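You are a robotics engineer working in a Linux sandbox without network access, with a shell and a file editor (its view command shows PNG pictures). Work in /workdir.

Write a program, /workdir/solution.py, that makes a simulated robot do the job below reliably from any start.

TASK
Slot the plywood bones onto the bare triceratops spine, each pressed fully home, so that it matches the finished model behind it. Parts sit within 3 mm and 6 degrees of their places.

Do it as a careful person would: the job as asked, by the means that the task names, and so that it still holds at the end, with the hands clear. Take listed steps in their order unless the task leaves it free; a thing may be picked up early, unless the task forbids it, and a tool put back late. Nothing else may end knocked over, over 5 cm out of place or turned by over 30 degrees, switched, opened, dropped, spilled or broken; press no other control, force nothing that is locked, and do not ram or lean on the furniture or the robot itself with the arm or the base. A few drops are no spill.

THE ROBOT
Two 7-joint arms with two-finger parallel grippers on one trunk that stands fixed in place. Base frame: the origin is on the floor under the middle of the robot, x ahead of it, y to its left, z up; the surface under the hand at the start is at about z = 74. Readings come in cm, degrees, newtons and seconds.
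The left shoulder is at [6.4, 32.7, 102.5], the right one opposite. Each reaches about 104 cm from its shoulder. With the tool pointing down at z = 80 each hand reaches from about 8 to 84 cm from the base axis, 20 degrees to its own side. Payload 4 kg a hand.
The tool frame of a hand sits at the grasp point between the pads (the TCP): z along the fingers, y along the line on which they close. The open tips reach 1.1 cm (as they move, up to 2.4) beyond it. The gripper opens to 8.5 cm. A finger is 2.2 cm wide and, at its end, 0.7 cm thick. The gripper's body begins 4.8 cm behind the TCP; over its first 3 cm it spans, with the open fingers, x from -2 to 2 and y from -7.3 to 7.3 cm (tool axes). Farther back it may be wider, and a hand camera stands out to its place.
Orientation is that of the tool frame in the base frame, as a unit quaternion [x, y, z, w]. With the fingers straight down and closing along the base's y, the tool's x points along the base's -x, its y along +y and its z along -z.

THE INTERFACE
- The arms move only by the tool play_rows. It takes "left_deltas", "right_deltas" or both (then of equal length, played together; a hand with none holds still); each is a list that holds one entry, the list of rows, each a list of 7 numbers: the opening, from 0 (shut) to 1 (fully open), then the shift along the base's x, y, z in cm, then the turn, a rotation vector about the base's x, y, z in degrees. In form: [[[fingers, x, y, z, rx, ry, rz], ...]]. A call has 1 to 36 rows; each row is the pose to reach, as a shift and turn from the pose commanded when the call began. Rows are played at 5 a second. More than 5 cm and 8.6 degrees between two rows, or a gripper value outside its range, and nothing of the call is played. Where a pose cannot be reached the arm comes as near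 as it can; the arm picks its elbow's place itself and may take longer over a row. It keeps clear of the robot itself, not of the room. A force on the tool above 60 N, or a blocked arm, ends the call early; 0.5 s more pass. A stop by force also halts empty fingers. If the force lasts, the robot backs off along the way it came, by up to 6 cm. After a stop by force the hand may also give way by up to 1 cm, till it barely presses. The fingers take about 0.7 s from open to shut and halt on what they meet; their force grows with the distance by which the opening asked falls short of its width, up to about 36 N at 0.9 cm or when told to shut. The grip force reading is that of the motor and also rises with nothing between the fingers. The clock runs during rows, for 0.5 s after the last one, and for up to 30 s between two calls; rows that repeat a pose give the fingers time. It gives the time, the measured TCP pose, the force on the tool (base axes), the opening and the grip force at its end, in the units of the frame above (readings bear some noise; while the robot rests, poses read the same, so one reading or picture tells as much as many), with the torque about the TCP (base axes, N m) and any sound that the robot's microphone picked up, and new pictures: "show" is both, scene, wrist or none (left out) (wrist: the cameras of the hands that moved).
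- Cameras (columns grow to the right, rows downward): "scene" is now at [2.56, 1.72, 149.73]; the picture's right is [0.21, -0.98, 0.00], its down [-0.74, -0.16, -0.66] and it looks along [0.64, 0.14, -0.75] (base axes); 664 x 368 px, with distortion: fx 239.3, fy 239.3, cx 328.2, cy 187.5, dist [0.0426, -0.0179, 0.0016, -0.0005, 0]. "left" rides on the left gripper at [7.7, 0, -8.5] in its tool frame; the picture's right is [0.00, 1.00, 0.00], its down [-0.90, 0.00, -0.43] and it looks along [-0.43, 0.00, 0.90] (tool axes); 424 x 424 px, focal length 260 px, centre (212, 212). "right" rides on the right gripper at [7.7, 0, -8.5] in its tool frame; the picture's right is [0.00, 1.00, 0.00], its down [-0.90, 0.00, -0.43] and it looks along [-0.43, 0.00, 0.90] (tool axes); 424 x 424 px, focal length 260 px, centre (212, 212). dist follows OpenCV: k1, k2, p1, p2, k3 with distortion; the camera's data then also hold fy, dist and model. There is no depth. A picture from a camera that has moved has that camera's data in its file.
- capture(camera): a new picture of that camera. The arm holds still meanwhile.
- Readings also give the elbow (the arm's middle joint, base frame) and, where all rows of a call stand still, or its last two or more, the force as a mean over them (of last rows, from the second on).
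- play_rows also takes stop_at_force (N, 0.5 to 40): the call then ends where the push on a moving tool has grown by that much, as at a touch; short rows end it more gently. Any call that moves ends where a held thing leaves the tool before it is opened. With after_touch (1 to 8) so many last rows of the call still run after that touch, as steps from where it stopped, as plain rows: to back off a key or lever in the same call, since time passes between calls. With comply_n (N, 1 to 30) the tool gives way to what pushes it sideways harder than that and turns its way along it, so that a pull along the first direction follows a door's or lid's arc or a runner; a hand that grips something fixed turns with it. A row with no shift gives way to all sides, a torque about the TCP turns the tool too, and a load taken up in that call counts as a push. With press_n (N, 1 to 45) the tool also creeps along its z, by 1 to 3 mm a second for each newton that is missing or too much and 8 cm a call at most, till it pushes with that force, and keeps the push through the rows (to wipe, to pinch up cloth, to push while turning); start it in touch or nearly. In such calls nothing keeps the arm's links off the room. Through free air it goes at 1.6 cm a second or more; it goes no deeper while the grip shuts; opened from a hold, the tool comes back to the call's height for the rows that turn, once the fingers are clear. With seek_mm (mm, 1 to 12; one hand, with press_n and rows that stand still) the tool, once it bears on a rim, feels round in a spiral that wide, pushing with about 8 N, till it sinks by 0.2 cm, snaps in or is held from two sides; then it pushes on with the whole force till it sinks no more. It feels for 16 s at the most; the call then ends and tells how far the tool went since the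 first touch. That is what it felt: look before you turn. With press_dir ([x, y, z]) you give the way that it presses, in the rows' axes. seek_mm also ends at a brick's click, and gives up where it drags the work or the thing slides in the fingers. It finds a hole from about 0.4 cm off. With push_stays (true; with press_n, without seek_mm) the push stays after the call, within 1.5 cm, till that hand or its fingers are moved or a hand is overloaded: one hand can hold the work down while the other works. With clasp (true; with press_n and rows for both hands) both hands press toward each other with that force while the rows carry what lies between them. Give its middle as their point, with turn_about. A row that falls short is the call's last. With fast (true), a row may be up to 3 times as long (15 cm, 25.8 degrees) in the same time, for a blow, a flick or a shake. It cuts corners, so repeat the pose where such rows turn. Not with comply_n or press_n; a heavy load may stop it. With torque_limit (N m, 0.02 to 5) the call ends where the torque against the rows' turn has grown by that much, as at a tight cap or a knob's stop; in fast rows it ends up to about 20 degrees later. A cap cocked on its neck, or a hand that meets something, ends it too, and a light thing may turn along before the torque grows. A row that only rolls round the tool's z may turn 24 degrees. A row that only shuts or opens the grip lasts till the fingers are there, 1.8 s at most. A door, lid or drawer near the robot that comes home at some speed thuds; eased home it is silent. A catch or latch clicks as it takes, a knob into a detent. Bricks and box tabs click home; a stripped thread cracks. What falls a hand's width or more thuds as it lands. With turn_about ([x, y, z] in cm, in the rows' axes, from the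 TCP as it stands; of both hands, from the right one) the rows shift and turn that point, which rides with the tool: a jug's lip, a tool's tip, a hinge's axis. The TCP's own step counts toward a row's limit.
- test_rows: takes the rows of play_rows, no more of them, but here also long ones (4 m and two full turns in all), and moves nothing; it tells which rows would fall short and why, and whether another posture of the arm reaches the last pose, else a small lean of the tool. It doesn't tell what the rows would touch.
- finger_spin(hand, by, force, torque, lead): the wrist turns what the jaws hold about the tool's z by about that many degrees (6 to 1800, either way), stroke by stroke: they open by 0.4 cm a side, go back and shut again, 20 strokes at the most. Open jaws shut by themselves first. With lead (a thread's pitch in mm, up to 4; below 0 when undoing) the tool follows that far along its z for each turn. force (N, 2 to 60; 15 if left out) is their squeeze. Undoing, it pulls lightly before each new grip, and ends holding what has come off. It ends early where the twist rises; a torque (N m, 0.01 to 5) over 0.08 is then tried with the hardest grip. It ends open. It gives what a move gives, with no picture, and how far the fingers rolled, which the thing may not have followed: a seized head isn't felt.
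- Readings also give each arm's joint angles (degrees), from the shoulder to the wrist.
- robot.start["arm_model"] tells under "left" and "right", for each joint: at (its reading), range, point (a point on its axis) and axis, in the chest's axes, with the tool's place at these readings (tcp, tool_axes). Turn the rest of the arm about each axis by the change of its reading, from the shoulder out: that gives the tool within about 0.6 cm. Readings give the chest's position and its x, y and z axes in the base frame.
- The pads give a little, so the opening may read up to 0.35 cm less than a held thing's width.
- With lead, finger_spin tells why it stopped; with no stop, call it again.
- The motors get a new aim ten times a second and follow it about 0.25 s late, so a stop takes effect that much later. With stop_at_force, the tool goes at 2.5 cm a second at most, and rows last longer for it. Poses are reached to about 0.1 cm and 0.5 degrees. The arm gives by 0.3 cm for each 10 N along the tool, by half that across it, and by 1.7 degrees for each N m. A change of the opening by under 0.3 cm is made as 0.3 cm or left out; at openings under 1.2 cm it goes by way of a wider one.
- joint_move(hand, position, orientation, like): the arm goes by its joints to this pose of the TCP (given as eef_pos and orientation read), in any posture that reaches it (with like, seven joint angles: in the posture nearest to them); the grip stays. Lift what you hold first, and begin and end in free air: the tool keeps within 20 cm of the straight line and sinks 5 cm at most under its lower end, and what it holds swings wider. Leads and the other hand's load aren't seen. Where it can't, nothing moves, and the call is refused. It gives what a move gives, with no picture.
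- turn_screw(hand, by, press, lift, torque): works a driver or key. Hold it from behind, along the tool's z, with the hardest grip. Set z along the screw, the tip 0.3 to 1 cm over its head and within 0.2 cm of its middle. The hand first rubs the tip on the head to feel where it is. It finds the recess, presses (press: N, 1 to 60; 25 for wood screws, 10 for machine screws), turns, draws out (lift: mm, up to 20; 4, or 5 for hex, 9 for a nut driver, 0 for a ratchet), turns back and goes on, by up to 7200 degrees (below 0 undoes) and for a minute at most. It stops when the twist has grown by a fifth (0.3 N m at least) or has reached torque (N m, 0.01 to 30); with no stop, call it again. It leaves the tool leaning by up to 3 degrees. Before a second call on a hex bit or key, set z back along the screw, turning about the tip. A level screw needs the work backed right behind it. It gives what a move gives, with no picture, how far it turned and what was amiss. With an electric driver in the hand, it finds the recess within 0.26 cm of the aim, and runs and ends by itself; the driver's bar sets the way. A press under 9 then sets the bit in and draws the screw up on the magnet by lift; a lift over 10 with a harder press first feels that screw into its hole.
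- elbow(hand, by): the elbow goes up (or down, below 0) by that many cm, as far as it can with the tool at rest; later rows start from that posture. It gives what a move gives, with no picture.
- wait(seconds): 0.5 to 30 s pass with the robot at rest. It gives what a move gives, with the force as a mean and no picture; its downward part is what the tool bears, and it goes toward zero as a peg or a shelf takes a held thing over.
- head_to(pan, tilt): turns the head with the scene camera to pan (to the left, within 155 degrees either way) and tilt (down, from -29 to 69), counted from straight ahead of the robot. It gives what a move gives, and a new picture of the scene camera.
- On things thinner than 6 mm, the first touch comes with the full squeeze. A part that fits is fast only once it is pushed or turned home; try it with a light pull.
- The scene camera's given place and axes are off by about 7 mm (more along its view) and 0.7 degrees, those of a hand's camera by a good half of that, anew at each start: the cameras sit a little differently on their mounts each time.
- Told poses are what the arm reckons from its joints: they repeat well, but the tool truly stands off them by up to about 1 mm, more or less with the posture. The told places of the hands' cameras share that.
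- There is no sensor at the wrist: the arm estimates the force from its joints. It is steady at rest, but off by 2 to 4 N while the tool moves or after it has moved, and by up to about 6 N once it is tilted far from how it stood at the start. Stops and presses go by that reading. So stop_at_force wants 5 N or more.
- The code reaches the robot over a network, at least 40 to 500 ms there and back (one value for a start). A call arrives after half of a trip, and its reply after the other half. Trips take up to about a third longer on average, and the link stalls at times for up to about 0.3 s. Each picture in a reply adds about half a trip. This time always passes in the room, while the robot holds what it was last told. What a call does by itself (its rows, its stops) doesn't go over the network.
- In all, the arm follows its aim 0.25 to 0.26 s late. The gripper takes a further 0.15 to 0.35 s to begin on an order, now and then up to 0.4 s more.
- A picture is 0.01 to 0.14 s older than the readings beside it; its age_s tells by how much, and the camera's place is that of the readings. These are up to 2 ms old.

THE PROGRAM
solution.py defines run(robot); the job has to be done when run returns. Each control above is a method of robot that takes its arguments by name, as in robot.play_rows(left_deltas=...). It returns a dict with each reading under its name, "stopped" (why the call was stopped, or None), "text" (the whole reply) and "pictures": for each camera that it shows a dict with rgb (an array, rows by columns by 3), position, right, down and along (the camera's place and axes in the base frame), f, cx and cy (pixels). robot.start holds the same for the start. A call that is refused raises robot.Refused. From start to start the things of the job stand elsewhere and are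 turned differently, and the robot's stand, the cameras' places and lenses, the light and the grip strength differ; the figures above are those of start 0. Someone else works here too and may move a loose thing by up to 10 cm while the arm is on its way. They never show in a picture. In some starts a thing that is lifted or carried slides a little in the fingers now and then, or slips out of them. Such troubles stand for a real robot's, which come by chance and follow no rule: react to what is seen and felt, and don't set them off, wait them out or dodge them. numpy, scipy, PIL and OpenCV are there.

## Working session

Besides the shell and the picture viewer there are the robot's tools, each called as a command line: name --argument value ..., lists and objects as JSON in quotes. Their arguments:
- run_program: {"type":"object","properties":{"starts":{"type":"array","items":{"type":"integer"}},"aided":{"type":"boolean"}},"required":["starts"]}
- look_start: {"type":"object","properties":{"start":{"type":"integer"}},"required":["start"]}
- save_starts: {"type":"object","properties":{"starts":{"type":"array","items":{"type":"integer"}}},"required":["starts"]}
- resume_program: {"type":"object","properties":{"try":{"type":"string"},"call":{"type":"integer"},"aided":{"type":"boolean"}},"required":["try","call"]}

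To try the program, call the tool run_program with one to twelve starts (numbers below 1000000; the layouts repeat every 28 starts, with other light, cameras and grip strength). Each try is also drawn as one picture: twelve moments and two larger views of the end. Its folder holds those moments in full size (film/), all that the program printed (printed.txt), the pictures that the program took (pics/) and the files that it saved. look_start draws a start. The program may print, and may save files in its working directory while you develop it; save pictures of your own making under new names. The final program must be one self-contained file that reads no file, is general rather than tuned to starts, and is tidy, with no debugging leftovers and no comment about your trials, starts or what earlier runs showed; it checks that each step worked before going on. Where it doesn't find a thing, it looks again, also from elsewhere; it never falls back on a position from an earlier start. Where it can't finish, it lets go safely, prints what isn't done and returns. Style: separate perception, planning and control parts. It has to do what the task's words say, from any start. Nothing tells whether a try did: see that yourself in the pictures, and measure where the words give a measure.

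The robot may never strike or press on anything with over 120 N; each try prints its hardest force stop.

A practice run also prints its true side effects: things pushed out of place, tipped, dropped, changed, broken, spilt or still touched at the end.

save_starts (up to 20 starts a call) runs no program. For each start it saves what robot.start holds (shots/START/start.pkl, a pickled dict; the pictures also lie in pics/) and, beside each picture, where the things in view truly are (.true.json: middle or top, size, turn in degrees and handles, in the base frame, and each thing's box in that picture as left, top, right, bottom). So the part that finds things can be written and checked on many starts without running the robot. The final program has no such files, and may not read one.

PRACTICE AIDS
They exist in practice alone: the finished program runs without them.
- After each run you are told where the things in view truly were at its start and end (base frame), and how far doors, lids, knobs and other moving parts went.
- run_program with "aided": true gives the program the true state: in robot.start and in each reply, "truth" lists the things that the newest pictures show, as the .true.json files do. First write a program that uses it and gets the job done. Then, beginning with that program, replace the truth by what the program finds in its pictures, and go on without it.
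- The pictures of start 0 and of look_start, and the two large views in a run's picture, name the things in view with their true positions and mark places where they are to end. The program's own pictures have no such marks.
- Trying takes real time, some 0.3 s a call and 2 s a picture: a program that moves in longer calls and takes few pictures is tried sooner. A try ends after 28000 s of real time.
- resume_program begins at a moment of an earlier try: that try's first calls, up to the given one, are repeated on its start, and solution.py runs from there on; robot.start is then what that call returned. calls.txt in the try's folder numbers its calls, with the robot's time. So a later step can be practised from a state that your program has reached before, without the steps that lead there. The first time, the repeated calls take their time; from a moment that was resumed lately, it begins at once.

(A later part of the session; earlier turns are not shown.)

View /workdir/runs/046_start236/film.png

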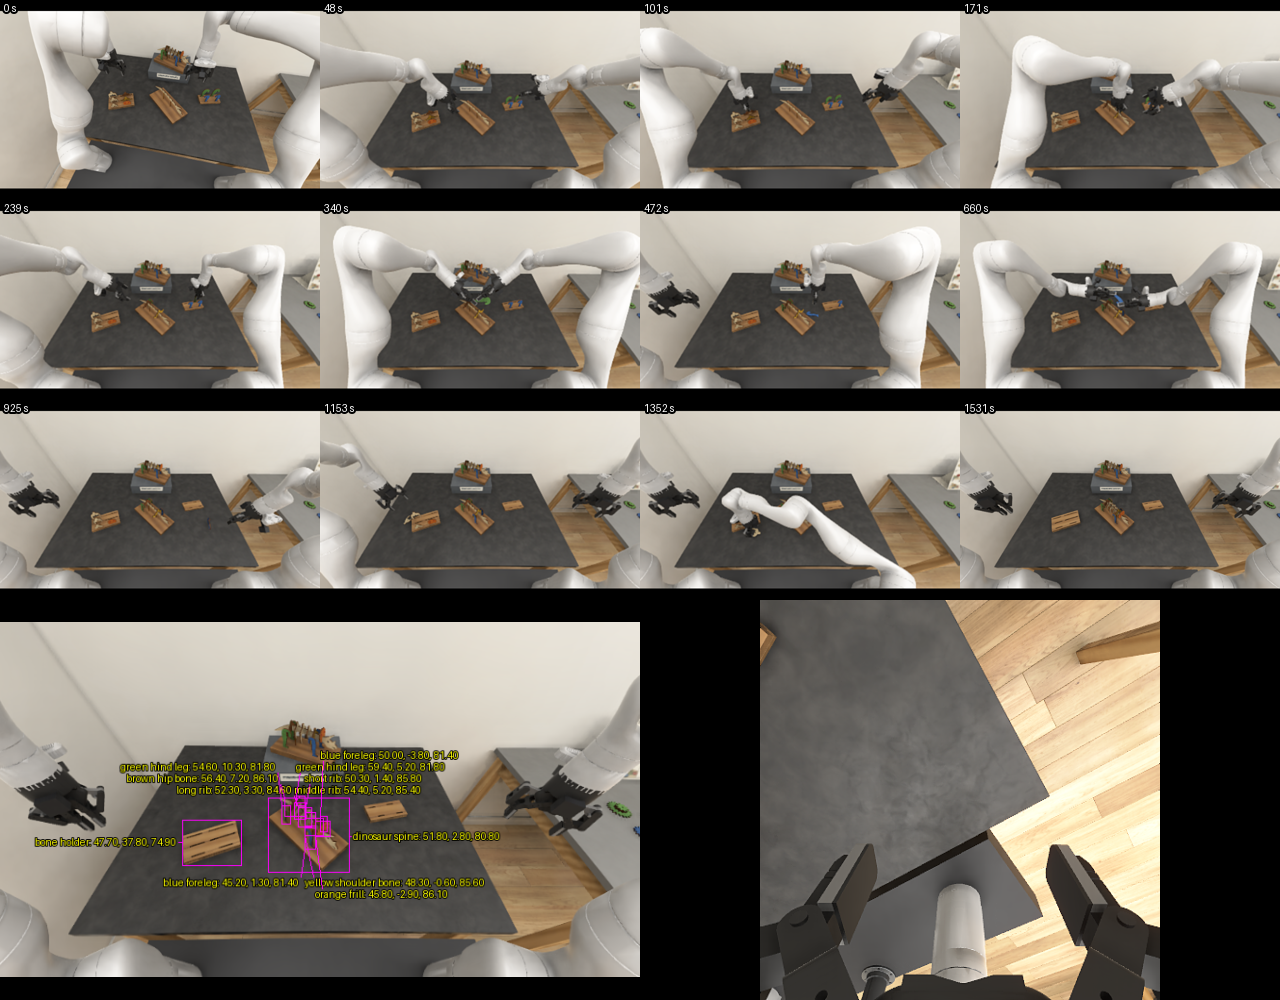

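```bash
cd /workdir && ls runs/046_start236/pics | sed -n 1,200p | tr '\n' ' ' | cut -c1-3000; echo; sed -n 262,275p runs/046_start236/calls.txt | cut -c1-220; cat dev/mont.py; cat src/20_kit.py
```

```text
000_left.json 000_left.png 000_right.json 000_right.png 000_scene.json 000_scene.png 007_scene.json 007_scene.png 009_left.json 009_left.png 012_left.json 012_left.png 014_left.json 014_left.png 018_left.json 018_left.png 021_right.json 021_right.png 023_right.json 023_right.png 026_right.json 026_right.png 029_right.json 029_right.png 033_right.json 033_right.png 037_left.json 037_left.png 049_left.json 049_left.png 050_right.json 050_right.png 053_left.json 053_left.png 054_right.json 054_right.png 063_right.json 063_right.png 066_left.json 066_left.png 076_left.json 076_left.png 077_right.json 077_right.png 080_left.json 080_left.png 081_right.json 081_right.png 089_right.json 089_right.png 093_right.json 093_right.png 103_right.json 103_right.png 104_left.json 104_left.png 107_right.json 107_right.png 108_left.json 108_left.png 116_left.json 116_left.png 118_right.json 118_right.png 131_right.json 131_right.png 133_right.json 133_right.png 137_right.json 137_right.png 150_right.json 150_right.png 152_left.json 152_left.png 154_left.json 154_left.png 164_left.json 164_left.png 166_right.json 166_right.png 168_right.json 168_right.png 180_right.json 180_right.png 181_left.json 181_left.png 183_right.json 183_right.png 184_left.json 184_left.png 192_left.json 192_left.png 194_right.json 194_right.png 205_right.json 205_right.png 207_right.json 207_right.png 211_right.json 211_right.png 223_right.json 223_right.png 225_left.json 225_left.png 227_left.json 227_left.png 237_left.json 237_left.png 238_right.json 238_right.png 240_left.json 240_left.png 241_right.json 241_right.png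 248_right.json 248_right.png 252_right.json 252_right.png 263_right.json 263_right.png 265_right.json 265_right.png 269_right.json 269_right.png 279_right.json 279_right.png 281_left.json 281_left.png 283_left.json 283_left.png 293_left.json 293_left.png 295_right.json 295_right.png 297_right.json 297_right.png 308_right.json 308_right.png 309_left.json 309_left.png 311_right.json 311_right.png 312_left.json 312_left.png 316_right.json 316_right.png 317_left.json 317_left.png 322_right.json 322_right.png 323_left.json 323_left.png 327_right.json 327_right.png 328_left.json 328_left.png 333_right.json 333_right.png 334_left.json 334_left.png 338_right.json 338_right.png 339_left.json 339_left.png 343_right.json 343_right.png 344_left.json 344_left.png 348_right.json 348_right.png 349_left.json 349_left.png 354_right.json 354_right.png 355_left.json 355_left.png 365_right.json 365_right.png 367_right.json 367_right.png 371_right.json 371_right.png 384_right.json 384_right.png 386_right.json 386_right.png 389_right.json 389_right.png 400_right.json 400_right.png 402_left.json 402_left.png 404_left.json 404_left.png 413_left.json 413_left.png 414_right.json 414_right.png 416_left.json 416_left.png 

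262 710.9 s play_rows
263 715.2 s play_rows
264 715.3 s capture
265 715.4 s capture
266 722.9 s play_rows
267 723.0 s capture
268 723.1 s capture
269 725.9 s play_rows
270 726.6 s play_rows
271 727.9 s play_rows
272 728.0 s capture
273 728.1 s capture
274 754.1 s play_rows
275 754.9 s play_rows
import cv2,numpy as np,pickle
ims=[]
for s in range(28):
    d=pickle.load(open(f'shots/{s}/start.pkl','rb'))
    im=d['pictures']['scene']['rgb'][:,:,::-1]
    im=cv2.resize(im[50:290,170:500],None,fx=1.45,fy=1.45,interpolation=cv2.INTER_CUBIC)
    cv2.putText(im,str(s),(5,25),0,0.8,(0,0,255),2)
    ims.append(im)
for k in range(2):
    L=ims[k*14:k*14+14]+[np.zeros_like(ims[0])]*2
    cv2.imwrite(f'v/m{k}.png',np.vstack([np.hstack(L[i*4:i*4+4]) for i in range(4)]))
# ======================================================================================
# The kit: shapes of its pieces, how they stand in their holders and how they join
# ======================================================================================

TABLE_HEIGHT = 74.0
PLINTH_HEIGHT = 9.0
PLY = 0.6
HOLDER_FLOOR = 0.7
HOLDER_DEPTH = 1.1
JOINT_OVERLAP = 2.3


def bone(slot_top, flank, colour):
    """A symmetric bone: the slot at its middle, one flank, and the tab on top."""
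    slot = [(0, slot_top + 0.05), (0.33, slot_top + 0.05), (0.33, slot_top - 0.77), (0.48, slot_top - 1.03)]
    tab = [(0.78, slot_top + 1.72), (0.69, slot_top + 3.12), (0, slot_top + 3.31)]
    return Plate(mirrored(slot + flank + tab), PLY, colour)


GIRDLE = [(1.24, 0.93), (2.21, 0.02), (4.5, 0.02), (4.5, 2.0), (3.95, 2.0), (3.83, 1.7), (3.83, 0.99),
          (3.18, 0.99), (3.18, 1.72), (3.05, 2.0), (2.6, 2.0)]
SHAPES = {
    "hip bone": bone(2.0, GIRDLE + [(1.89, 3.43)], "brown"),
    "shoulder bone": bone(2.0, GIRDLE + [(1.26, 3.45)], "yellow"),
    "short rib": bone(2.2, [(0.85, 1.29), (1.16, 1.53), (1.41, 1.36), (1.45, 0.89), (1.32, 0.44), (1.1, 0.18),
                            (1.21, 0), (1.67, 0), (2.02, 0.5), (2.26, 1.26), (2.23, 2.2), (2.01, 2.91),
                            (1.51, 3.46)], "pale"),
    "middle rib": bone(3.6, [(0.88, 2.72), (1.46, 2.93), (1.72, 2.72), (1.86, 1.97), (1.8, 0.99), (1.52, 0.16),
                             (1.62, 0), (2.08, 0), (2.35, 0.7), (2.62, 1.65), (2.66, 2.7), (2.6, 3.5),
                             (2.36, 4.22), (1.93, 4.67)], "pale"),
    "long rib": bone(5.2, [(0.99, 4.36), (1.62, 4.53), (1.94, 4.31), (2.12, 3.5), (2.15, 1.99), (2.02, 0.87),
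                           (1.81, 0.18), (1.92, 0), (2.38, 0), (2.64, 0.9), (2.89, 2.18), (2.97, 3.77),
                           (2.89, 4.93), (2.61, 5.76), (2.19, 6.22)], "pale"),
    "frill": Plate(mirrored([(0, 1.15), (0.33, 1.15), (0.33, 0.27), (0.46, 0), (1.38, 0), (2.58, 1.28), (2.49, 2.18),
                             (2.98, 2.9), (2.5, 3.61), (2.59, 4.5), (1.82, 4.87), (1.51, 5.66), (0.67, 5.61),
                             (0, 6.08)]), PLY, "orange"),
    "foreleg": Plate([(-2.25, 6.09), (-1.43, 5.96), (-1.27, 6.23), (-1.27, 7.2), (-0.61, 7.2), (-0.61, 6.22),
                      (-0.5, 6.0), (-0.29, 5.97), (-0.43, 3.31), (-0.06, 1.32), (-0.34, 0), (2.27, 0), (2.16, 0.51),
                      (1.1, 1.01), (1.04, 3.38), (1.44, 5.76), (1.25, 7.24), (1.03, 8.18), (0.5, 8.87),
                      (-0.36, 9.15), (-1.22, 9.04), (-1.91, 8.53), (-2.29, 7.71)], PLY, "blue"),
    "hind leg": Plate([(2.35, 6.41), (2.45, 7.88), (2.17, 8.83), (1.44, 9.48), (0.32, 9.82), (-0.88, 9.6),
                       (-1.65, 9.05), (-2.08, 8.13), (-2.34, 6.26), (-1.95, 3.53), (-2.35, 1.04), (-2.49, -0.05),
                       (0.39, -0.05), (0.36, 0.35), (-0.91, 0.86), (-0.3, 3.62), (0.33, 6.36), (0.44, 6.36),
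                       (0.55, 6.62), (0.55, 7.67), (1.22, 7.67), (1.22, 6.6), (1.35, 6.32)], PLY, "green"),
}
RIBS = ("short rib", "middle rib", "long rib")
SCALLOP = 30  # the degrees from one point of the frill's rim to the next

# Where (x, z) each piece meets the floor of the slot that takes it, and those floors.
SLOT_ENDS = {"hip bone": (0, 2.0), "shoulder bone": (0, 2.0), "short rib": (0, 2.2), "middle rib": (0, 3.6),
             "long rib": (0, 5.2), "frill": (0, 1.1), "foreleg": (-0.94, 7.17), "hind leg": (0.89, 7.64)}
SPINE_SLOTS = [(-7.0, 11.48), (-4.2, 11.57), (-1.4, 11.56), (1.4, 11.27), (4.2, 10.98), (7.6, 10.19)]
LEG_SLOT = (3.5, 1.05)
CARRIERS = {"hind leg": ("hip bone", 0), "foreleg": ("shoulder bone", 4)}


def spine_outline():
    back = np.array([(-16.3, 7.96), (-12.6, 10.32), (-10.53, 11.59), (-9.09, 12.3), (-7.5, 12.58), (-5.51, 12.72),
                     (-2.75, 12.79), (0, 12.66), (2.76, 12.33), (5.93, 11.75), (8.1, 11.34)])
    corners = [tuple(p) for p in back if min(abs(p[0] - x) for x, _ in SPINE_SLOTS) > 0.55]
    for (x, floor), side in itertools.product(SPINE_SLOTS, (-1, 1)):
        top = np.interp(x + side * 0.48, *back.T)
        corners += [(x + side * 0.48, top), (x + side * 0.321, top - 0.27), (x + side * 0.32, floor - 0.02)]
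    head = [(9.63, 11.48), (10.31, 11.88), (13.05, 13.56), (13.17, 13.47), (11.02, 10.96), (12.63, 9.97),
            (13.85, 11.1), (13.74, 9.35), (14.94, 8.15), (14.83, 6.94), (13.89, 7.65), (12.35, 7.65), (13.91, 6.98),
            (13.42, 6.45), (10.19, 6.95), (9.05, 8.3), (8.23, 8.83)]
    belly = [(5.36, 9.47), (2.67, 9.92), (-0.08, 10.26), (-2.57, 10.39), (-5.59, 10.29), (-8.07, 10.08),
             (-10.16, 9.64), (-12.58, 8.71), (-16.27, 7.52)]
    return sorted(corners) + head + belly


BASE_OFFSET = -0.5
POST = block(0.44, 0.44, 7.4, "brown")
STAND = [(block(30, 14, 2.6, "wood"), (BASE_OFFSET, 0, 0)), (Plate(spine_outline(), PLY, "pale"), (0, 0, 0)),
         (POST, (-5.6, 0, 2.6)), (POST, (2.8, 0, 2.6))]
BOARDS = {"bone holder": [(block(19, 11.6, 1.8, "wood"), (0, 0, 0))],
          "leg holder": [(block(16, 7.8, 1.8, "wood"), (0, 0, 0))],
          "spine": STAND, "finished model": STAND}
STOCK = {"bone holder": [("hip bone", 4.0, 4.4), ("shoulder bone", 4.0, 0), ("frill", 4.5, -4.4),
                         ("long rib", -5.5, 4.4), ("middle rib", -4.8, 0), ("short rib", -4.8, -4.4)],
         "leg holder": [("hind leg", 4, 2.5), ("hind leg", -4, 2.5), ("foreleg", 4, -2.5), ("foreleg", -4, -2.5)]}


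def slot_end(kind):
    x, z = SLOT_ENDS[kind]
    return np.array([x, 0, z], float)


def seat_on_spine(kind, slot):
    """The pose, in the spine's frame, of a bone that is home in that slot."""
    x, floor = SPINE_SLOTS[slot]
    return pose((x, 0, floor), yaw=90) @ pose(-slot_end(kind))


def seat_of_leg(kind, side):
    """The pose, in the spine's frame, of a leg that is home on that side."""
    carrier = seat_on_spine(*CARRIERS[kind])
    return pose(transform(carrier, (side * LEG_SLOT[0], 0, LEG_SLOT[1])) - slot_end(kind))


def seats(ribs):
    """Every piece's kind and seat, in an order that leaves the fingers room."""
    return ([(kind, seat_on_spine(kind, slot)) for kind, slot in CARRIERS.values()]
            + [(kind, seat_of_leg(kind, side)) for kind in CARRIERS for side in (1, -1)]
            + [(kind, seat_on_spine(kind, slot)) for kind, slot in [*zip(ribs, (1, 2, 3)), ("frill", 5)]])


def equivalents(kind, frame):
    """The poses in which a piece looks the same as at this one."""
    return [frame] if kind in CARRIERS else [frame, frame @ pose(yaw=180)]


class Body:
    """A plate that hangs on a chain of links."""

    def __init__(self, plate, chain):
        self.plate, self.chain = plate, chain

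    @property
    def pose(self):
        return composed(self.chain)

    @property
    def middle(self):
        return transform(self.pose, self.plate.middle)

    def distances(self, points):
        """How far points lie outside the box around the plate."""
        local = transform(inverse(self.pose), points)
        return np.maximum(self.plate.low - local, local - self.plate.high).max(-1)


class Piece(Body):
    """A bone or leg. Its last link is its pose in whatever carries it."""

    def __init__(self, kind, carrier, frame):
        super().__init__(SHAPES[kind], [])
        self.kind, self.link, self.carrier, self.seat = kind, Link(), None, None
        self.first_place = Body(self.plate, [carrier.link, Link(frame)])
        self.put(carrier, frame)

    def put(self, carrier, frame):
        self.carrier, self.link.pose = carrier, np.array(frame)
        self.chain = [carrier.link, self.link]

    def pass_to(self, carrier):
        """Leaves the piece where it is, with another carrier and no plan for its seat."""
        self.put(carrier, inverse(carrier.link.pose) @ self.pose)
        self.seat = None


class Board:
    """A holder, a stand or the table, with what is fixed to it.

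    It is found when its place is roughly known, and measured once a hand's camera has seen it. A holder is upset if
    its pieces are not seen to stand in their slots.
    """

    def __init__(self, name, height=TABLE_HEIGHT):
        self.name, self.height, self.link = name, height, Link()
        self.found = self.measured = self.upset = False
        self.slid_from, self.not_at = None, []
        self.fixed = [Body(plate, [self.link, Link(pose(at))]) for plate, at in BOARDS.get(name, [])]

    @property
    def origin(self):
        """Where it belongs, even after the robot has slid it."""
        return self.link.pose if self.slid_from is None else self.slid_from

    def level(self):
        now = self.link.pose
        self.link.pose = pose((now[0, 3], now[1, 3], self.height), yaw=bearing(now[:, 0]))


class World:
    """What the robot believes to be where. A lost piece is carried by nowhere, at its last known pose."""

    def __init__(self):
        self.table, self.nowhere, self.table_top = Board("table"), Board("nowhere"), None
        self.table.found = True
        self.holders = [Board(name) for name in STOCK]
        self.spine = Board("spine")
        self.model = Board("finished model", TABLE_HEIGHT + PLINTH_HEIGHT)
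        self.boards = [*self.holders, self.spine, self.model]
        self.plinth = Body(block(29, 37, PLINTH_HEIGHT, "grey"),
                           [self.model.link, Link(pose((BASE_OFFSET, 0, -PLINTH_HEIGHT), yaw=115))])
        self.pieces = [Piece(kind, holder, pose((x, y, HOLDER_FLOOR)))
                       for holder in self.holders for kind, x, y in STOCK[holder.name]]
        self.dress_model(RIBS)

    def dress_model(self, ribs):
        self.model.fixed[len(STAND):] = [Piece(kind, self.model, seat) for kind, seat in seats(ribs)]

    def inside_table(self, points):
        """How far points lie within the edges of the table."""
        sides = ConvexHull(self.table_top).equations
        return -(points[..., :2] @ sides[:, :2].T + sides[:, 2]).max(-1)

    def ground(self):
        """The solid blocks on the table."""
        return [self.plinth] + [board.fixed[0] for board in self.boards]

    def above_ground(self, points):
        """How far points lie outside the table and the blocks on it."""
        return np.min([points[..., 2] - TABLE_HEIGHT] + [body.distances(points) for body in self.ground()], 0)

    def on(self, carrier):
        return [piece for piece in self.pieces if piece.carrier is carrier]

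    def group(self, board):
        return board.fixed + self.on(board)

    def intact(self, board):
        """What can be counted on to be seen of a board."""
        return board.fixed if board.upset else self.group(board)

    def bodies(self):
        fixed = [body for board in self.boards if board.found for body in board.fixed]
        return [self.plinth] * self.model.found + fixed + [piece for piece in self.pieces if piece.carrier.found]
```

```bash
cd /workdir && python3 -c "
import cv2,numpy as np
d='runs/046_start236/pics/'
ims=[]
for n in ['311_right','312_left','338_right','339_left']:
    im=cv2.imread(d+n+'.png')
    ims.append(cv2.resize(im[110:340,100:330],None,fx=2.7,fy=2.7,interpolation=cv2.INTER_CUBIC))
cv2.imwrite('v/a.png',np.vstack([np.hstack(ims[:2]),np.hstack(ims[2:])]))
"; grep -n "LOW_HOVER *=" src/*.py; grep -n "LOW_HOVER" src/40_planning.py
```

```text
src/40_planning.py:8:LOW_HOVER = JOINT_OVERLAP + 0.5
8:LOW_HOVER = JOINT_OVERLAP + 0.5
335:                        + work_strain(arm.model, place, LOW_HOVER))
```

View /workdir/v/a.png

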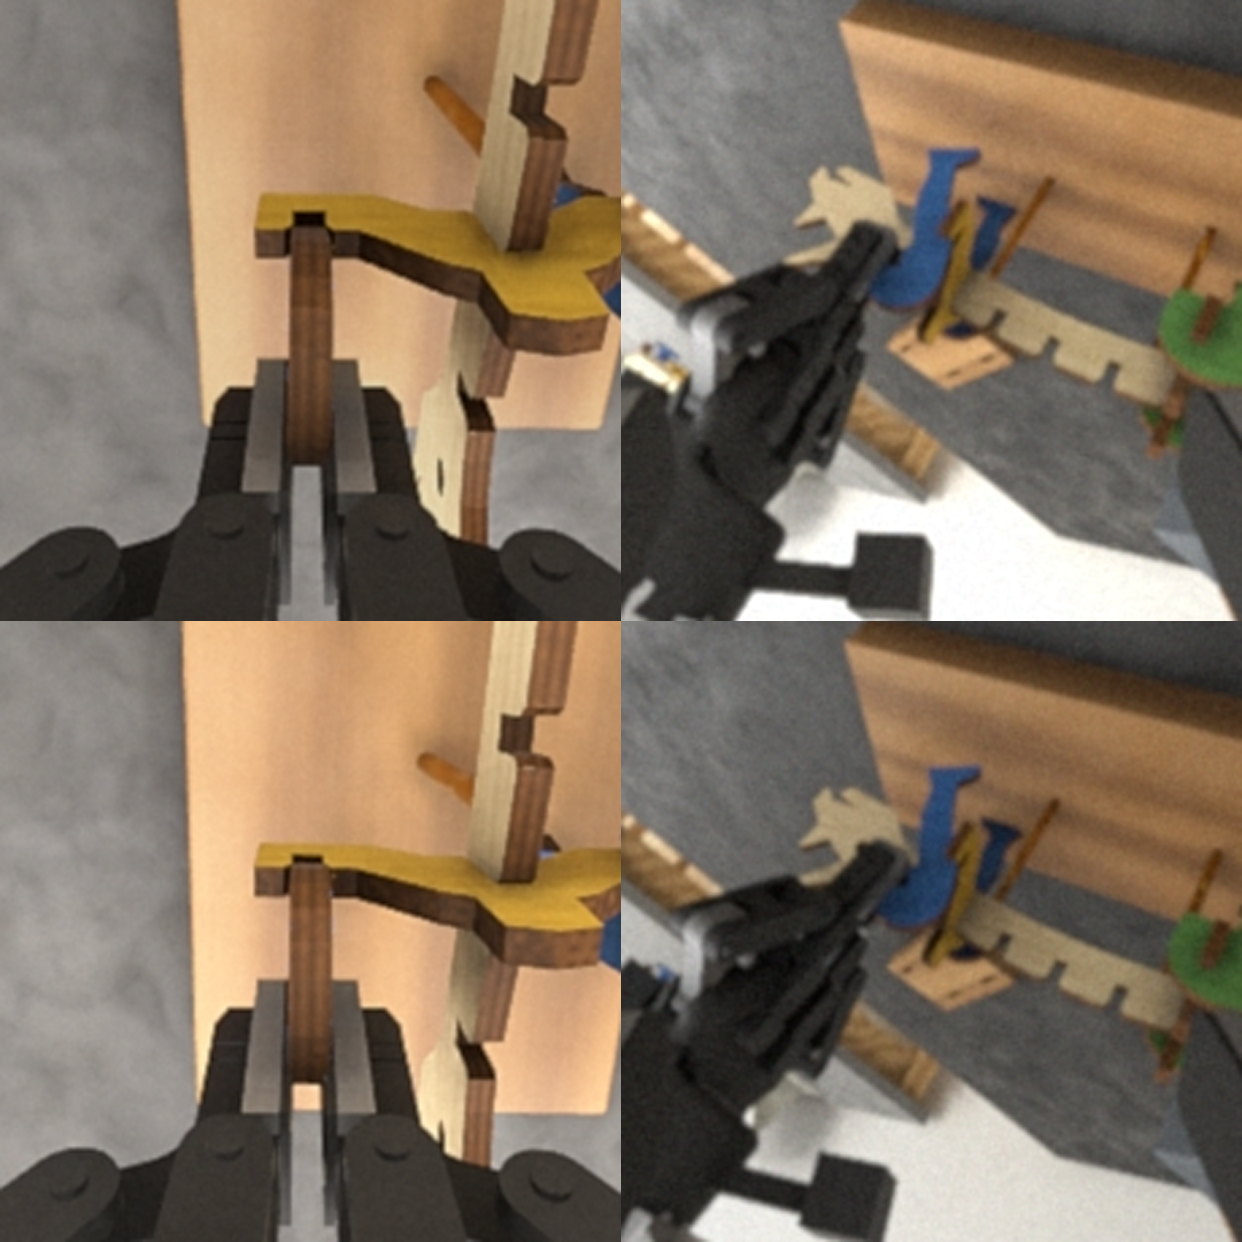

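```bash
cd /workdir && cat src/35_estimation.py
```

```text
SURE, FAIR, CLEAR_LEAD = 0.5, 0.38, 0.07
STANDING = (2, 2, 0.06, 0.1, 0.1, 5)
MOUNT_PLAY = (0.4, 0.4, 0.7, 0.5, 0.5, 0.5)
ARM_PLAY = (0.04, 0.04, 0.04, 0.07, 0.07, 0.07)
PAIR_PLAY = (0.12, 0.12, 0.12, 0.15, 0.15, 0.15)
GRIP_PLAY = (0.6, 0.08, 0.6, 0.5, 8, 0.5)
SEAT_PLAY = (0.05, 0.05, 0.05, 0.7, 0.7, 0.7)
LOOSE_PLAY = (1, 1, 1, 15, 15, 15)
# How a piece may have slid between the pads: along its x and z, and about its normal.
SLIDES = ((0, 0, 0), (0, -1, 0), (0, 0, 14), (0, 0, -14), (1.2, 0, 0), (-1.2, 0, 0), (0, -2, 0), (0, -3, 0))


def best_fit(scenes, freedom, guesses, rate, rivals=1):
    """Fits from one guess ({link: pose}) after another and keeps the best fit. Returns its rating; 0 if none is fair.

    A sure fit yields only to a clearly better one, and ends the search once that many rivals have been tried.
    """
    for view, _ in scenes:
        view.slack.pose = np.eye(4)
    before = {link: link.pose for link in freedom}
    best, kept = FAIR, before
    for tried, guess in enumerate(guesses, 1):
        for link in freedom:
            link.pose = guess.get(link, before[link])
        rating = rate(fit(scenes, freedom, WIDE_STEPS))
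        if rating > best + CLEAR_LEAD * (best > SURE):
            best, kept = rating, {link: link.pose for link in freedom}
        for link in freedom:
            link.pose = kept[link]
        if best > SURE and tried >= rivals:
            break
    return 0 if kept is before else best


def board_support(found, group, view=None):
    """A board counts as seen only if both its wood and its plywood are."""
    return np.sqrt(support(found, group[:1], view) * support(found, group[1:] or group, view))


def table_outline(view):
    """The corners (x, y) of the table's top, from a picture of all of it."""
    xs, ys = np.arange(10.0, 135), np.arange(-95.0, 96)
    grid = np.stack(np.broadcast_arrays(xs[:, None], ys, TABLE_HEIGHT), -1)
    plain = (view.sample(view.likeness("grey"), grid) > 0) & (np.abs(view.sample(view.shade[..., 2], grid)) < 0.55)
    _, parts = cv2.connectedComponents(cv2.morphologyEx(plain.astype(np.uint8), cv2.MORPH_OPEN, np.ones((5, 5))))
    middle = parts[30:75, 60:130]
    rows, columns = np.nonzero(parts == np.bincount(middle[middle > 0], minlength=1).argmax())
    return cv2.convexHull(np.c_[xs[rows], ys[columns]].astype(np.float32))[:, 0]


def can_stand(world, board, place):
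    """Whether a pose is on the table, clear of the other boards, and not yet ruled out."""
    if any(separation(place, old)[0] < 6 for old in board.not_at):
        return False
    core = transform(place, 0.8 * board.fixed[0].plate.cloud * (1, 1, 0) + UP)
    return board is world.model or (world.inside_table(place[:3, 3]) > 7 and all(
        other.fixed[0].distances(core).min() > 0 for other in world.boards if other.found))


def both_ways(world, board, place):
    """A pose of a board and its reverse; first the one that points as the board is believed to."""
    reverse = place @ pose((2 * BASE_OFFSET * (board not in world.holders), 0, 0), yaw=180)
    return sorted((place, reverse), key=lambda way: separation(board.link.pose, way)[1])


def survey(world, view, least):
    """Finds roughly where the boards stand, in a picture of the whole table. least is the lowest score that counts."""
    if world.table_top is None:
        world.table_top = table_outline(view)
    low, high = world.table_top.min(0), world.table_top.max(0)
    for board in [world.spine, *world.holders, world.model]:
        group = world.intact(board)
        if not board.found:
            area = ((high[0] - 40, low[1] + 9), high + (5, -9)) if board is world.model else (low + 7, (88, high[1] - 9))
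            for score, place in search(view, colour_samples(group, board.link.pose), board.height, *area, 1.0, 25):
                if score > least and can_stand(world, board, place):
                    board.link.pose = both_ways(world, board, place)[0] if board.measured else place
                    board.found = True
                    break
        if board.found:
            view.hide([transform(body.pose, body.plate.points) for body in group], 1)


def board_guesses(world, board, view):
    """Where a board was, and then where the colours suggest that it is now.

    A holder that is no longer full looks much the same either way round, so it keeps its way.
    """
    was, group = board.link.pose, world.intact(board)
    samples = colour_samples(group, was)
    yield {board.link: was}
    for _, place in search(view, samples, board.height, was[:2, 3] - 13, was[:2, 3] + 13, 0.5, 3):
        ways = both_ways(world, board, place)
        if board in world.holders:
            ways = [place] if len(group) > len(STOCK[board.name]) else ways[:1]
        yield from ({board.link: way} for way in ways)


def locate(world, board, view, play):
    """Measures where a board stands, if the view shows it. Its edges alone may hide a shift along them."""
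    group = world.intact(board)
    board.level()
    was = board.link.pose
    seen = best_fit([(view, group)], {board.link: STANDING, view.slack: play}, board_guesses(world, board, view),
                    lambda found: board_support(found, group), 2 if board in world.holders else 3)
    board.measured = bool(board.measured or seen)
    if separation(was, board.link.pose)[0] > 2:
        board.slid_from = None
    return seen


def reconciled(mount, sightings):
    """A guess at a camera's shift on its mount, and at the boards' poses, on which all the sightings agree."""
    boards = list(dict.fromkeys(board for _, board, _ in sightings))
    slopes, misses = [0.1 * np.eye(3, 3 + 2 * len(boards))], [np.zeros(3)]
    for view, board, place in sightings:
        camera = composed(view.chain[:2])
        slopes.append(np.hstack([camera[:3, :3]] + [-np.eye(3, 2) * (each is board) for each in boards]))
        misses.append(board.link.pose[:3, 3] - transform(camera @ inverse(view.pose), place[:3, 3]))
    shifts = np.linalg.lstsq(np.vstack(slopes), np.concatenate(misses), rcond=None)[0]
    moved = {board.link: shifted(board.link.pose, (*shift, 0)) for board, shift in zip(boards, shifts[3:].reshape(-1, 2))}
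    return {mount: mount.pose @ pose(shifts[:3]), **moved}


def calibrate(world, mount, sightings):
    """Measures a camera's mount from sightings of boards that stood still: (view, board, its pose by that view)."""
    scenes = [(view, world.group(board)) for view, board, _ in sightings]
    freedom = {mount: MOUNT_PLAY, **{board.link: STANDING for _, board, _ in sightings},
               **{view.slack: ARM_PLAY for view, _ in scenes}}
    return best_fit(scenes, freedom, [{}, reconciled(mount, sightings)],
                    lambda found: min(board_support(found, group, view) for view, group in scenes))


def rib_evidence(world, view):
    """For each order of the ribs, how well the finished model in this view bears it out."""
    evidence = {}
    for ribs in itertools.permutations(RIBS):
        world.dress_model(ribs)
        found = match(view, world.model.fixed, 2)
        evidence[ribs] = sum((edges.agreement() - 0.4).sum() for edges in found)
    return evidence


def slid_guesses(piece):
    return [{piece.link: piece.link.pose @ pose((x, 0, z), turn((0, angle, 0)))} for x, z, angle in SLIDES]


def gauge_spin(world, frill, own, other):
    """The frill's scalloped rim fits at several angles. Finds the one at which its slot fits too."""
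    spins = [turned_about(np.eye(4), (0, angle, 0), frill.plate.middle) for angle in SCALLOP * np.array([0, 1, -1, 2, -2])]
    best_fit([(view.around(frill.middle, 8), world.bodies()) for view in (own, other)],
             {frill.link: GRIP_PLAY, other.slack: PAIR_PLAY}, [{frill.link: frill.link.pose @ spin} for spin in spins],
             lambda found: support(found, [frill]), len(spins))


def gauge(world, piece, own, other):
    """Measures the spine and a piece held over it, with the holding hand's camera and the other's."""
    spine, mounted = world.group(world.spine), world.on(world.spine)
    world.spine.level()
    for bone in mounted:
        bone.link.pose = bone.seat
    freedom = {world.spine.link: STANDING, piece.link: GRIP_PLAY, other.slack: PAIR_PLAY,
               **{bone.link: SEAT_PLAY for bone in mounted}}
    return best_fit([(view, spine + [piece]) for view in (own, other)], freedom, slid_guesses(piece),
                    lambda found: min(board_support(found, spine), 1.2 * support(found, [piece])))


def gauge_held(world, piece, views, by_faces):
    """Measures how a piece lies in a hand. The first view is that hand's own."""
    freedom = {piece.link: GRIP_PLAY if by_faces else LOOSE_PLAY, **{view.slack: PAIR_PLAY for view in views[1:]}}
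    return best_fit([(view.around(piece.middle, 8), world.bodies()) for view in views], freedom, slid_guesses(piece),
                    lambda found: support(found, [piece]))


def gauge_seated(world, piece, view):
    """Measures how a released piece sits on the spine."""
    spine = world.group(world.spine)
    freedom = {world.spine.link: STANDING, piece.link: (0.1, 0.1, 0.6, 1, 4, 1), view.slack: PAIR_PLAY}
    guesses = [{piece.link: shifted(piece.link.pose, UP * height)} for height in (0, 1.2)]
    return best_fit([(view, spine)], freedom, guesses,
                    lambda found: min(board_support(found, spine), 1.2 * support(found, [piece])))
```

```bash
cd /workdir && cat src/36_strays.py
```

```text
# How each colour looks beside the table's, as (log red/green, log blue/green, log brightness):
# its middle, how far light and shade move it either way, and its scatter.
LOOKS = {"rim": ((0.34, -0.42, -0.3), (0.07, -0.12, -0.3), (0.045, 0.07, 0.22)),
         "brown": ((0.41, -0.5, -0.12), (0.08, -0.09, -0.38), (0.04, 0.05, 0.2)),
         "pale": ((0.05, -0.19, 0.5), (0.08, -0.15, -0.37), (0.035, 0.05, 0.22)),
         "yellow": ((0.21, -0.95, 0.25), (0.08, -0.18, -0.35), (0.06, 0.12, 0.28)),
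         "orange": ((0.53, -0.65, 0.0), (0.17, -0.15, -0.45), (0.06, 0.1, 0.24)),
         "green": ((-0.26, -0.55, 0.1), (0.04, -0.1, -0.5), (0.1, 0.11, 0.3)),
         "blue": ((-0.36, 0.33, 0.0), (0.14, -0.09, -0.3), (0.1, 0.1, 0.38))}
SCATTER = {"table": (0.03, 0.035, 0.25), "wood": (0.04, 0.05, 0.2), "grey": (0.04, 0.06, 1), "ply": (0.07, 0.1, 0.35)}
STRAY_STEPS = (7, 5, 4, 3, 2, 2)
CERTAIN = 0.62
OVEREXPOSED = 232


def nearest_shade(shade, colour):
    """The shade of that colour which comes nearest to this one."""
    middle, way, scatter = (np.array(values, np.float32) for values in LOOKS[colour])
    share = ((shade - middle) / scatter ** 2) @ way / ((way / scatter) ** 2).sum()
    return middle + np.clip(share, -1, 1)[..., None] * way


def unclipped(view, colour):
    """The view's shades, with overexposed channels set as that colour would have them."""
    brightest = np.subtract(*LOOKS[colour][:2], dtype=np.float32)
    tint = np.insert(brightest[:2], 1, 0)
    logs = np.insert(view.shade[..., :2], 1, 0, 2) + view.shade[..., 2:]
    clipped = (view.rgb > OVEREXPOSED) & (colour not in ("rim", "brown"))
    red, green, blue = np.moveaxis(np.where(clipped, (logs - tint).max(2, keepdims=True) + tint, logs), 2, 0)
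    return np.dstack([red - green, blue - green, np.where(clipped.any(2), brightest[2], green)])


def colour_cost(view, colour):
    shade, scatter = unclipped(view, colour), np.float32(LOOKS[colour][2])
    return (((shade - nearest_shade(shade, colour)) / scatter) ** 2).sum(2) + 2 * np.log(scatter.prod()) + 1.5


class Clue:
    """For each pixel of a view, how strongly it speaks for (1) or against (-1) a stray piece."""

    def __init__(self, world, view, piece):
        self.view, bodies = view, world.bodies()
        labels, nearness = (image[1::FINE, 1::FINE] for image in render(view, bodies))
        pixels = np.stack(np.meshgrid(*map(np.arange, view.mask.shape[::-1])), -1)
        rays = np.insert((pixels - view.centre) / view.focal, 2, 1, -1) @ view.pose[:3, :3].T
        to_table = (view.pose[2, 3] - TABLE_HEIGHT) / np.maximum(-rays[..., 2], 1e-3)
        self.depth = np.minimum(to_table, 1 / np.maximum(nearness, 1e-4)).astype(np.float32)
        on_table = world.inside_table(view.pose[:3, 3] + rays * to_table[..., None]) > 1.5
        counts = (view.mask > 0) & ((labels > 0) | on_table)

        expected, scatter = np.zeros_like(view.shade), np.zeros_like(view.shade) + np.float32(SCATTER["table"])
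        for label in np.unique(labels[counts]):
            here = labels == label
            shade, plate = np.median(view.shade[here & counts], 0), bodies[(int(label) - 1) // FACES].plate
            if label and plate.colour in LOOKS:
                expected[here] = nearest_shade(shade, plate.rim if label % FACES else plate.colour)
                scatter[here] = SCATTER["ply"]
            else:
                expected[here], scatter[here] = shade, SCATTER[plate.colour if label else "table"]
        near = np.ones((5, 5), np.uint8)
        scatter = cv2.dilate(scatter, near)
        off = view.shade - np.clip(view.shade, cv2.erode(expected, near), cv2.dilate(expected, near))
        surprise = np.minimum(((off / scatter) ** 2).sum(2), 16)
        face, rim = (np.clip((surprise + 2 * np.log(scatter.prod(2)) - colour_cost(view, colour)) / 6, -1, 1)
                     for colour in (piece.plate.colour, "rim"))
        self.map = (np.maximum(face, np.minimum(np.maximum(rim, surprise / 4 - 3.8), 0.3)) * counts).astype(np.float32)

    def at(self, points, blur):
        """What the view says of these points; nothing where they are hidden."""
        rows = points.reshape(-1, points.shape[-2], 3)
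        hidden = transform(inverse(self.view.pose), rows)[..., 2] > self.view.sample(self.depth, rows) + 0.6
        return (self.view.sample(cv2.GaussianBlur(self.map, (0, 0), blur), rows) * ~hidden).reshape(points.shape[:-1])


def lattice(low, high, step):
    return np.stack(np.meshgrid(*(np.arange(a, b + step / 2, step) for a, b in zip(low, high)), indexing="ij"), -1)


def likely_places(world, clues, lost_at):
    """The few places over the table to which the clues point most."""
    points = lattice((*world.table_top.min(0), TABLE_HEIGHT + 0.6), (*world.table_top.max(0), TABLE_HEIGHT + 15), 0.8)
    said = np.array([clue.at(points, 1.0) for clue in clues])
    total = said.sum(0).clip(0)
    agreed = (2 * total / np.maximum(np.abs(said).sum(0), 1) - 1).clip(0) * total * said.max(0) ** 2
    score = gaussian_filter(agreed, 2, mode="constant")
    score /= 1 + np.linalg.norm(points[..., :2] - lost_at[:2], axis=-1) / 25
    for _ in range(3):
        best = np.unravel_index(score.argmax(), score.shape)
        if score[best] > 0.01:
            yield points[best]
        score[np.linalg.norm(points - points[best], axis=-1) < 6] = 0


@functools.cache
def attitudes(symmetric):
    """Rotations that cover all the ways in which a plate may lie, in groups with the same normal."""
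    groups = []
    for slope in np.arange(0, 91 if symmetric else 181, 15):
        for side in np.linspace(0, 360, int(24 * np.sin(np.radians(slope))) + 1, endpoint=False):
            tipped = turn(UP * side) @ turn((90 + slope, 0, 0))
            groups.append([tipped @ turn((0, spin, 0)) for spin in range(0, 360, 12)])
    return np.array(groups)


def stray_guesses(world, clues, piece, place):
    """The poses near a place in which a piece best covers what the clues show, the best first."""
    step, reach, pad = 0.4, 11, 14
    points = lattice(place - step * (reach + pad), place + step * (reach + pad), step)
    buried = world.above_ground(points) < -0.2
    volumes = np.array([np.where(buried, -1, clue.at(points, 1.5)) for clue in clues], np.float32)
    sights = np.array([unit(place - clue.view.pose[:3, 3]) for clue in clues])
    spots = np.insert(piece.plate.inner_points(0.55), 1, 0, 1) - piece.plate.middle

    def weights(axes):
        return np.abs(sights @ axes[:, 1]).astype(np.float32) + 0.15

    def score(frame):
        cells = ((transform(frame, spots) - points[0, 0, 0]) / step).T
        return weights(frame[:3, :3]) @ [map_coordinates(volume, cells, order=1).mean() for volume in volumes]

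    rough = []
    for group in attitudes(piece.kind not in CARRIERS):
        volume = np.tensordot(weights(group[0]), volumes, 1)
        windows = np.lib.stride_tricks.sliding_window_view(volume, (2 * reach + 1,) * 3)
        for axes in group:
            sums = windows[tuple((np.round(spots @ axes.T / step).astype(int) + pad).T)].sum(0)
            best = np.array(np.unravel_index(sums.argmax(), sums.shape))
            rough.append((sums.max(), pose(points[tuple(best + pad)], axes)))
    guesses = []
    for frame in distinct(piece.kind, rough, 16):
        for size in (1, 1, 0.5, 0.5, 0.25):
            for move in np.vstack([np.eye(6), -np.eye(6)]) * size:
                frame = max(frame, frame @ pose(0.3 * move[:3], turn(6 * move[3:])), key=score)
        guesses.append((score(frame), frame))
    return [(score(frame), frame @ pose(-piece.plate.middle)) for frame in distinct(piece.kind, guesses, 7)]


def outline_guesses(board, views, piece):
    """The poses, flat on a board, in which a bone's outline best follows edges; its colour may pass for wood."""
    step, top, plate = 0.15, board.fixed[0], piece.plate
    corner = top.plate.high + (4, 4, PLY)
    points = transform(top.pose, lattice(corner * (-1, -1, 1), corner, step)[:, :, 0])
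    tensor = 0
    for view in views:
        image = view.sample(np.log(cv2.GaussianBlur(view.rgb, (0, 0), 0.7) + 3), points)
        gx, gy = (cv2.Sobel(image, cv2.CV_32F, *order) for order in ((0, 1), (1, 0)))
        xx, xy, yy = (gx * gx).sum(2), (gx * gy).sum(2), (gy * gy).sum(2)
        tensor += np.array([xx - yy, 2 * xy]) * view.sample(view.mask, points) / (xx + yy + 0.1)
    sides = np.roll(plate.border, -1, 0) - plate.border
    rated = []
    for yaw in range(0, 360, 4):
        axes = turn(UP * yaw) @ turn((90, 0, 0))
        flat, reach = axes[:2, ::2], int(np.linalg.norm(plate.high - plate.middle) / step) + 2
        cells = np.round((plate.border + sides / 2 - plate.middle[::2]) @ flat.T / step).astype(int) + reach
        doubled = -((sides @ flat.T) @ (1, 1j)) ** 2 / np.linalg.norm(sides, axis=1)
        kernels = np.zeros((2, 2 * reach + 1, 2 * reach + 1), np.float32)
        kernels[:, cells[:, 0], cells[:, 1]] = doubled.real, doubled.imag
        score = sum(cv2.filter2D(layer, -1, kernel, borderType=cv2.BORDER_CONSTANT)
                    for layer, kernel in zip(tensor, kernels))
        best = np.unravel_index(score.argmax(), score.shape)
        rated.append((score[best], pose(points[best] - UP * PLY / 2, top.pose[:3, :3] @ axes) @ pose(-plate.middle)))
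    return distinct(piece.kind, rated, 2)


def distinct(kind, rated, count):
    """The best of the rated poses that are not alike."""
    kept = []
    for _, frame in sorted(rated, key=lambda entry: -entry[0]):
        if len(kept) == count:
            break
        if not any(np.all(np.array(separation(same, old)) < (1, 22)) for old in kept for same in equivalents(kind, frame)):
            kept.append(frame)
    return kept


def locate_stray(world, piece, clues, lost_at, usual):
    """Puts a lost piece where the clues most suggest that it lies. Returns how well its edges bear that out.

    usual are poses into which it may have dropped straight down.
    """
    def showing(point):
        return [clue for clue in clues if clue.view.shows(point)][-6:]

    def scenes(guess):
        piece.link.pose, views = guess, [clue.view for clue in showing(transform(guess, piece.plate.middle))]
        return [(view.around(piece.middle, 8), world.bodies() + [piece]) for view in views if len(views) > 1]

    def fitted(guess, whatever_colour=SURE):
        seen = scenes(guess)
        found = fit(seen, {piece.link: LOOSE_PLAY, **{view.slack: PAIR_PLAY for view, _ in seen}}, STRAY_STEPS)
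        rating, face = support(found, [piece]), transform(piece.pose, piece.plate.dots[::7])
        if seen and rating < whatever_colour:
            colour = np.mean([clue.at(face, 1.0) for clue in showing(transform(guess, piece.plate.middle))])
            rating *= min(1 + 0.6 * colour, 1)
        amount = sum(edges.agreement().sum() for edges in found if edges.body is piece)
        for view, _ in seen:
            view.slack.pose = np.eye(4)
        return rating * amount, rating, piece.link.pose

    def glance(guess):
        return support([edges for scene in scenes(guess) for edges in match(*scene, 3)], [piece])

    rough = [(score / (2 + rank), guess) for rank, place in enumerate(likely_places(world, clues, lost_at))
             if len(showing(place)) > 1 for score, guess in stray_guesses(world, showing(place), piece, place)]
    best = 0, 0, piece.link.pose
    for guess in distinct(piece.kind, rough, 10) + usual:
        if best[1] < CERTAIN:
            best = max(best, fitted(guess), key=by_first)
    for board in [*world.holders, world.spine]:
        views = [clue.view for clue in showing(board.link.pose[:3, 3])]
        if best[1] < SURE and len(views) > 1 and piece.kind not in CARRIERS:
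            best = max(best, *(fitted(guess, FAIR) for guess in outline_guesses(board, views, piece)), key=by_first)
    if piece.kind == "frill" and best[1] > 0.2:
        middle = transform(best[2], piece.plate.middle)
        spun = [turned_about(best[2], best[2][:3, 1] * angle, middle) for angle in range(15, 360, 15)]
        best = max(best, *map(fitted, sorted(spun, key=glance)[-3:]), key=by_first)
    _, rating, piece.link.pose = best
    return rating
```

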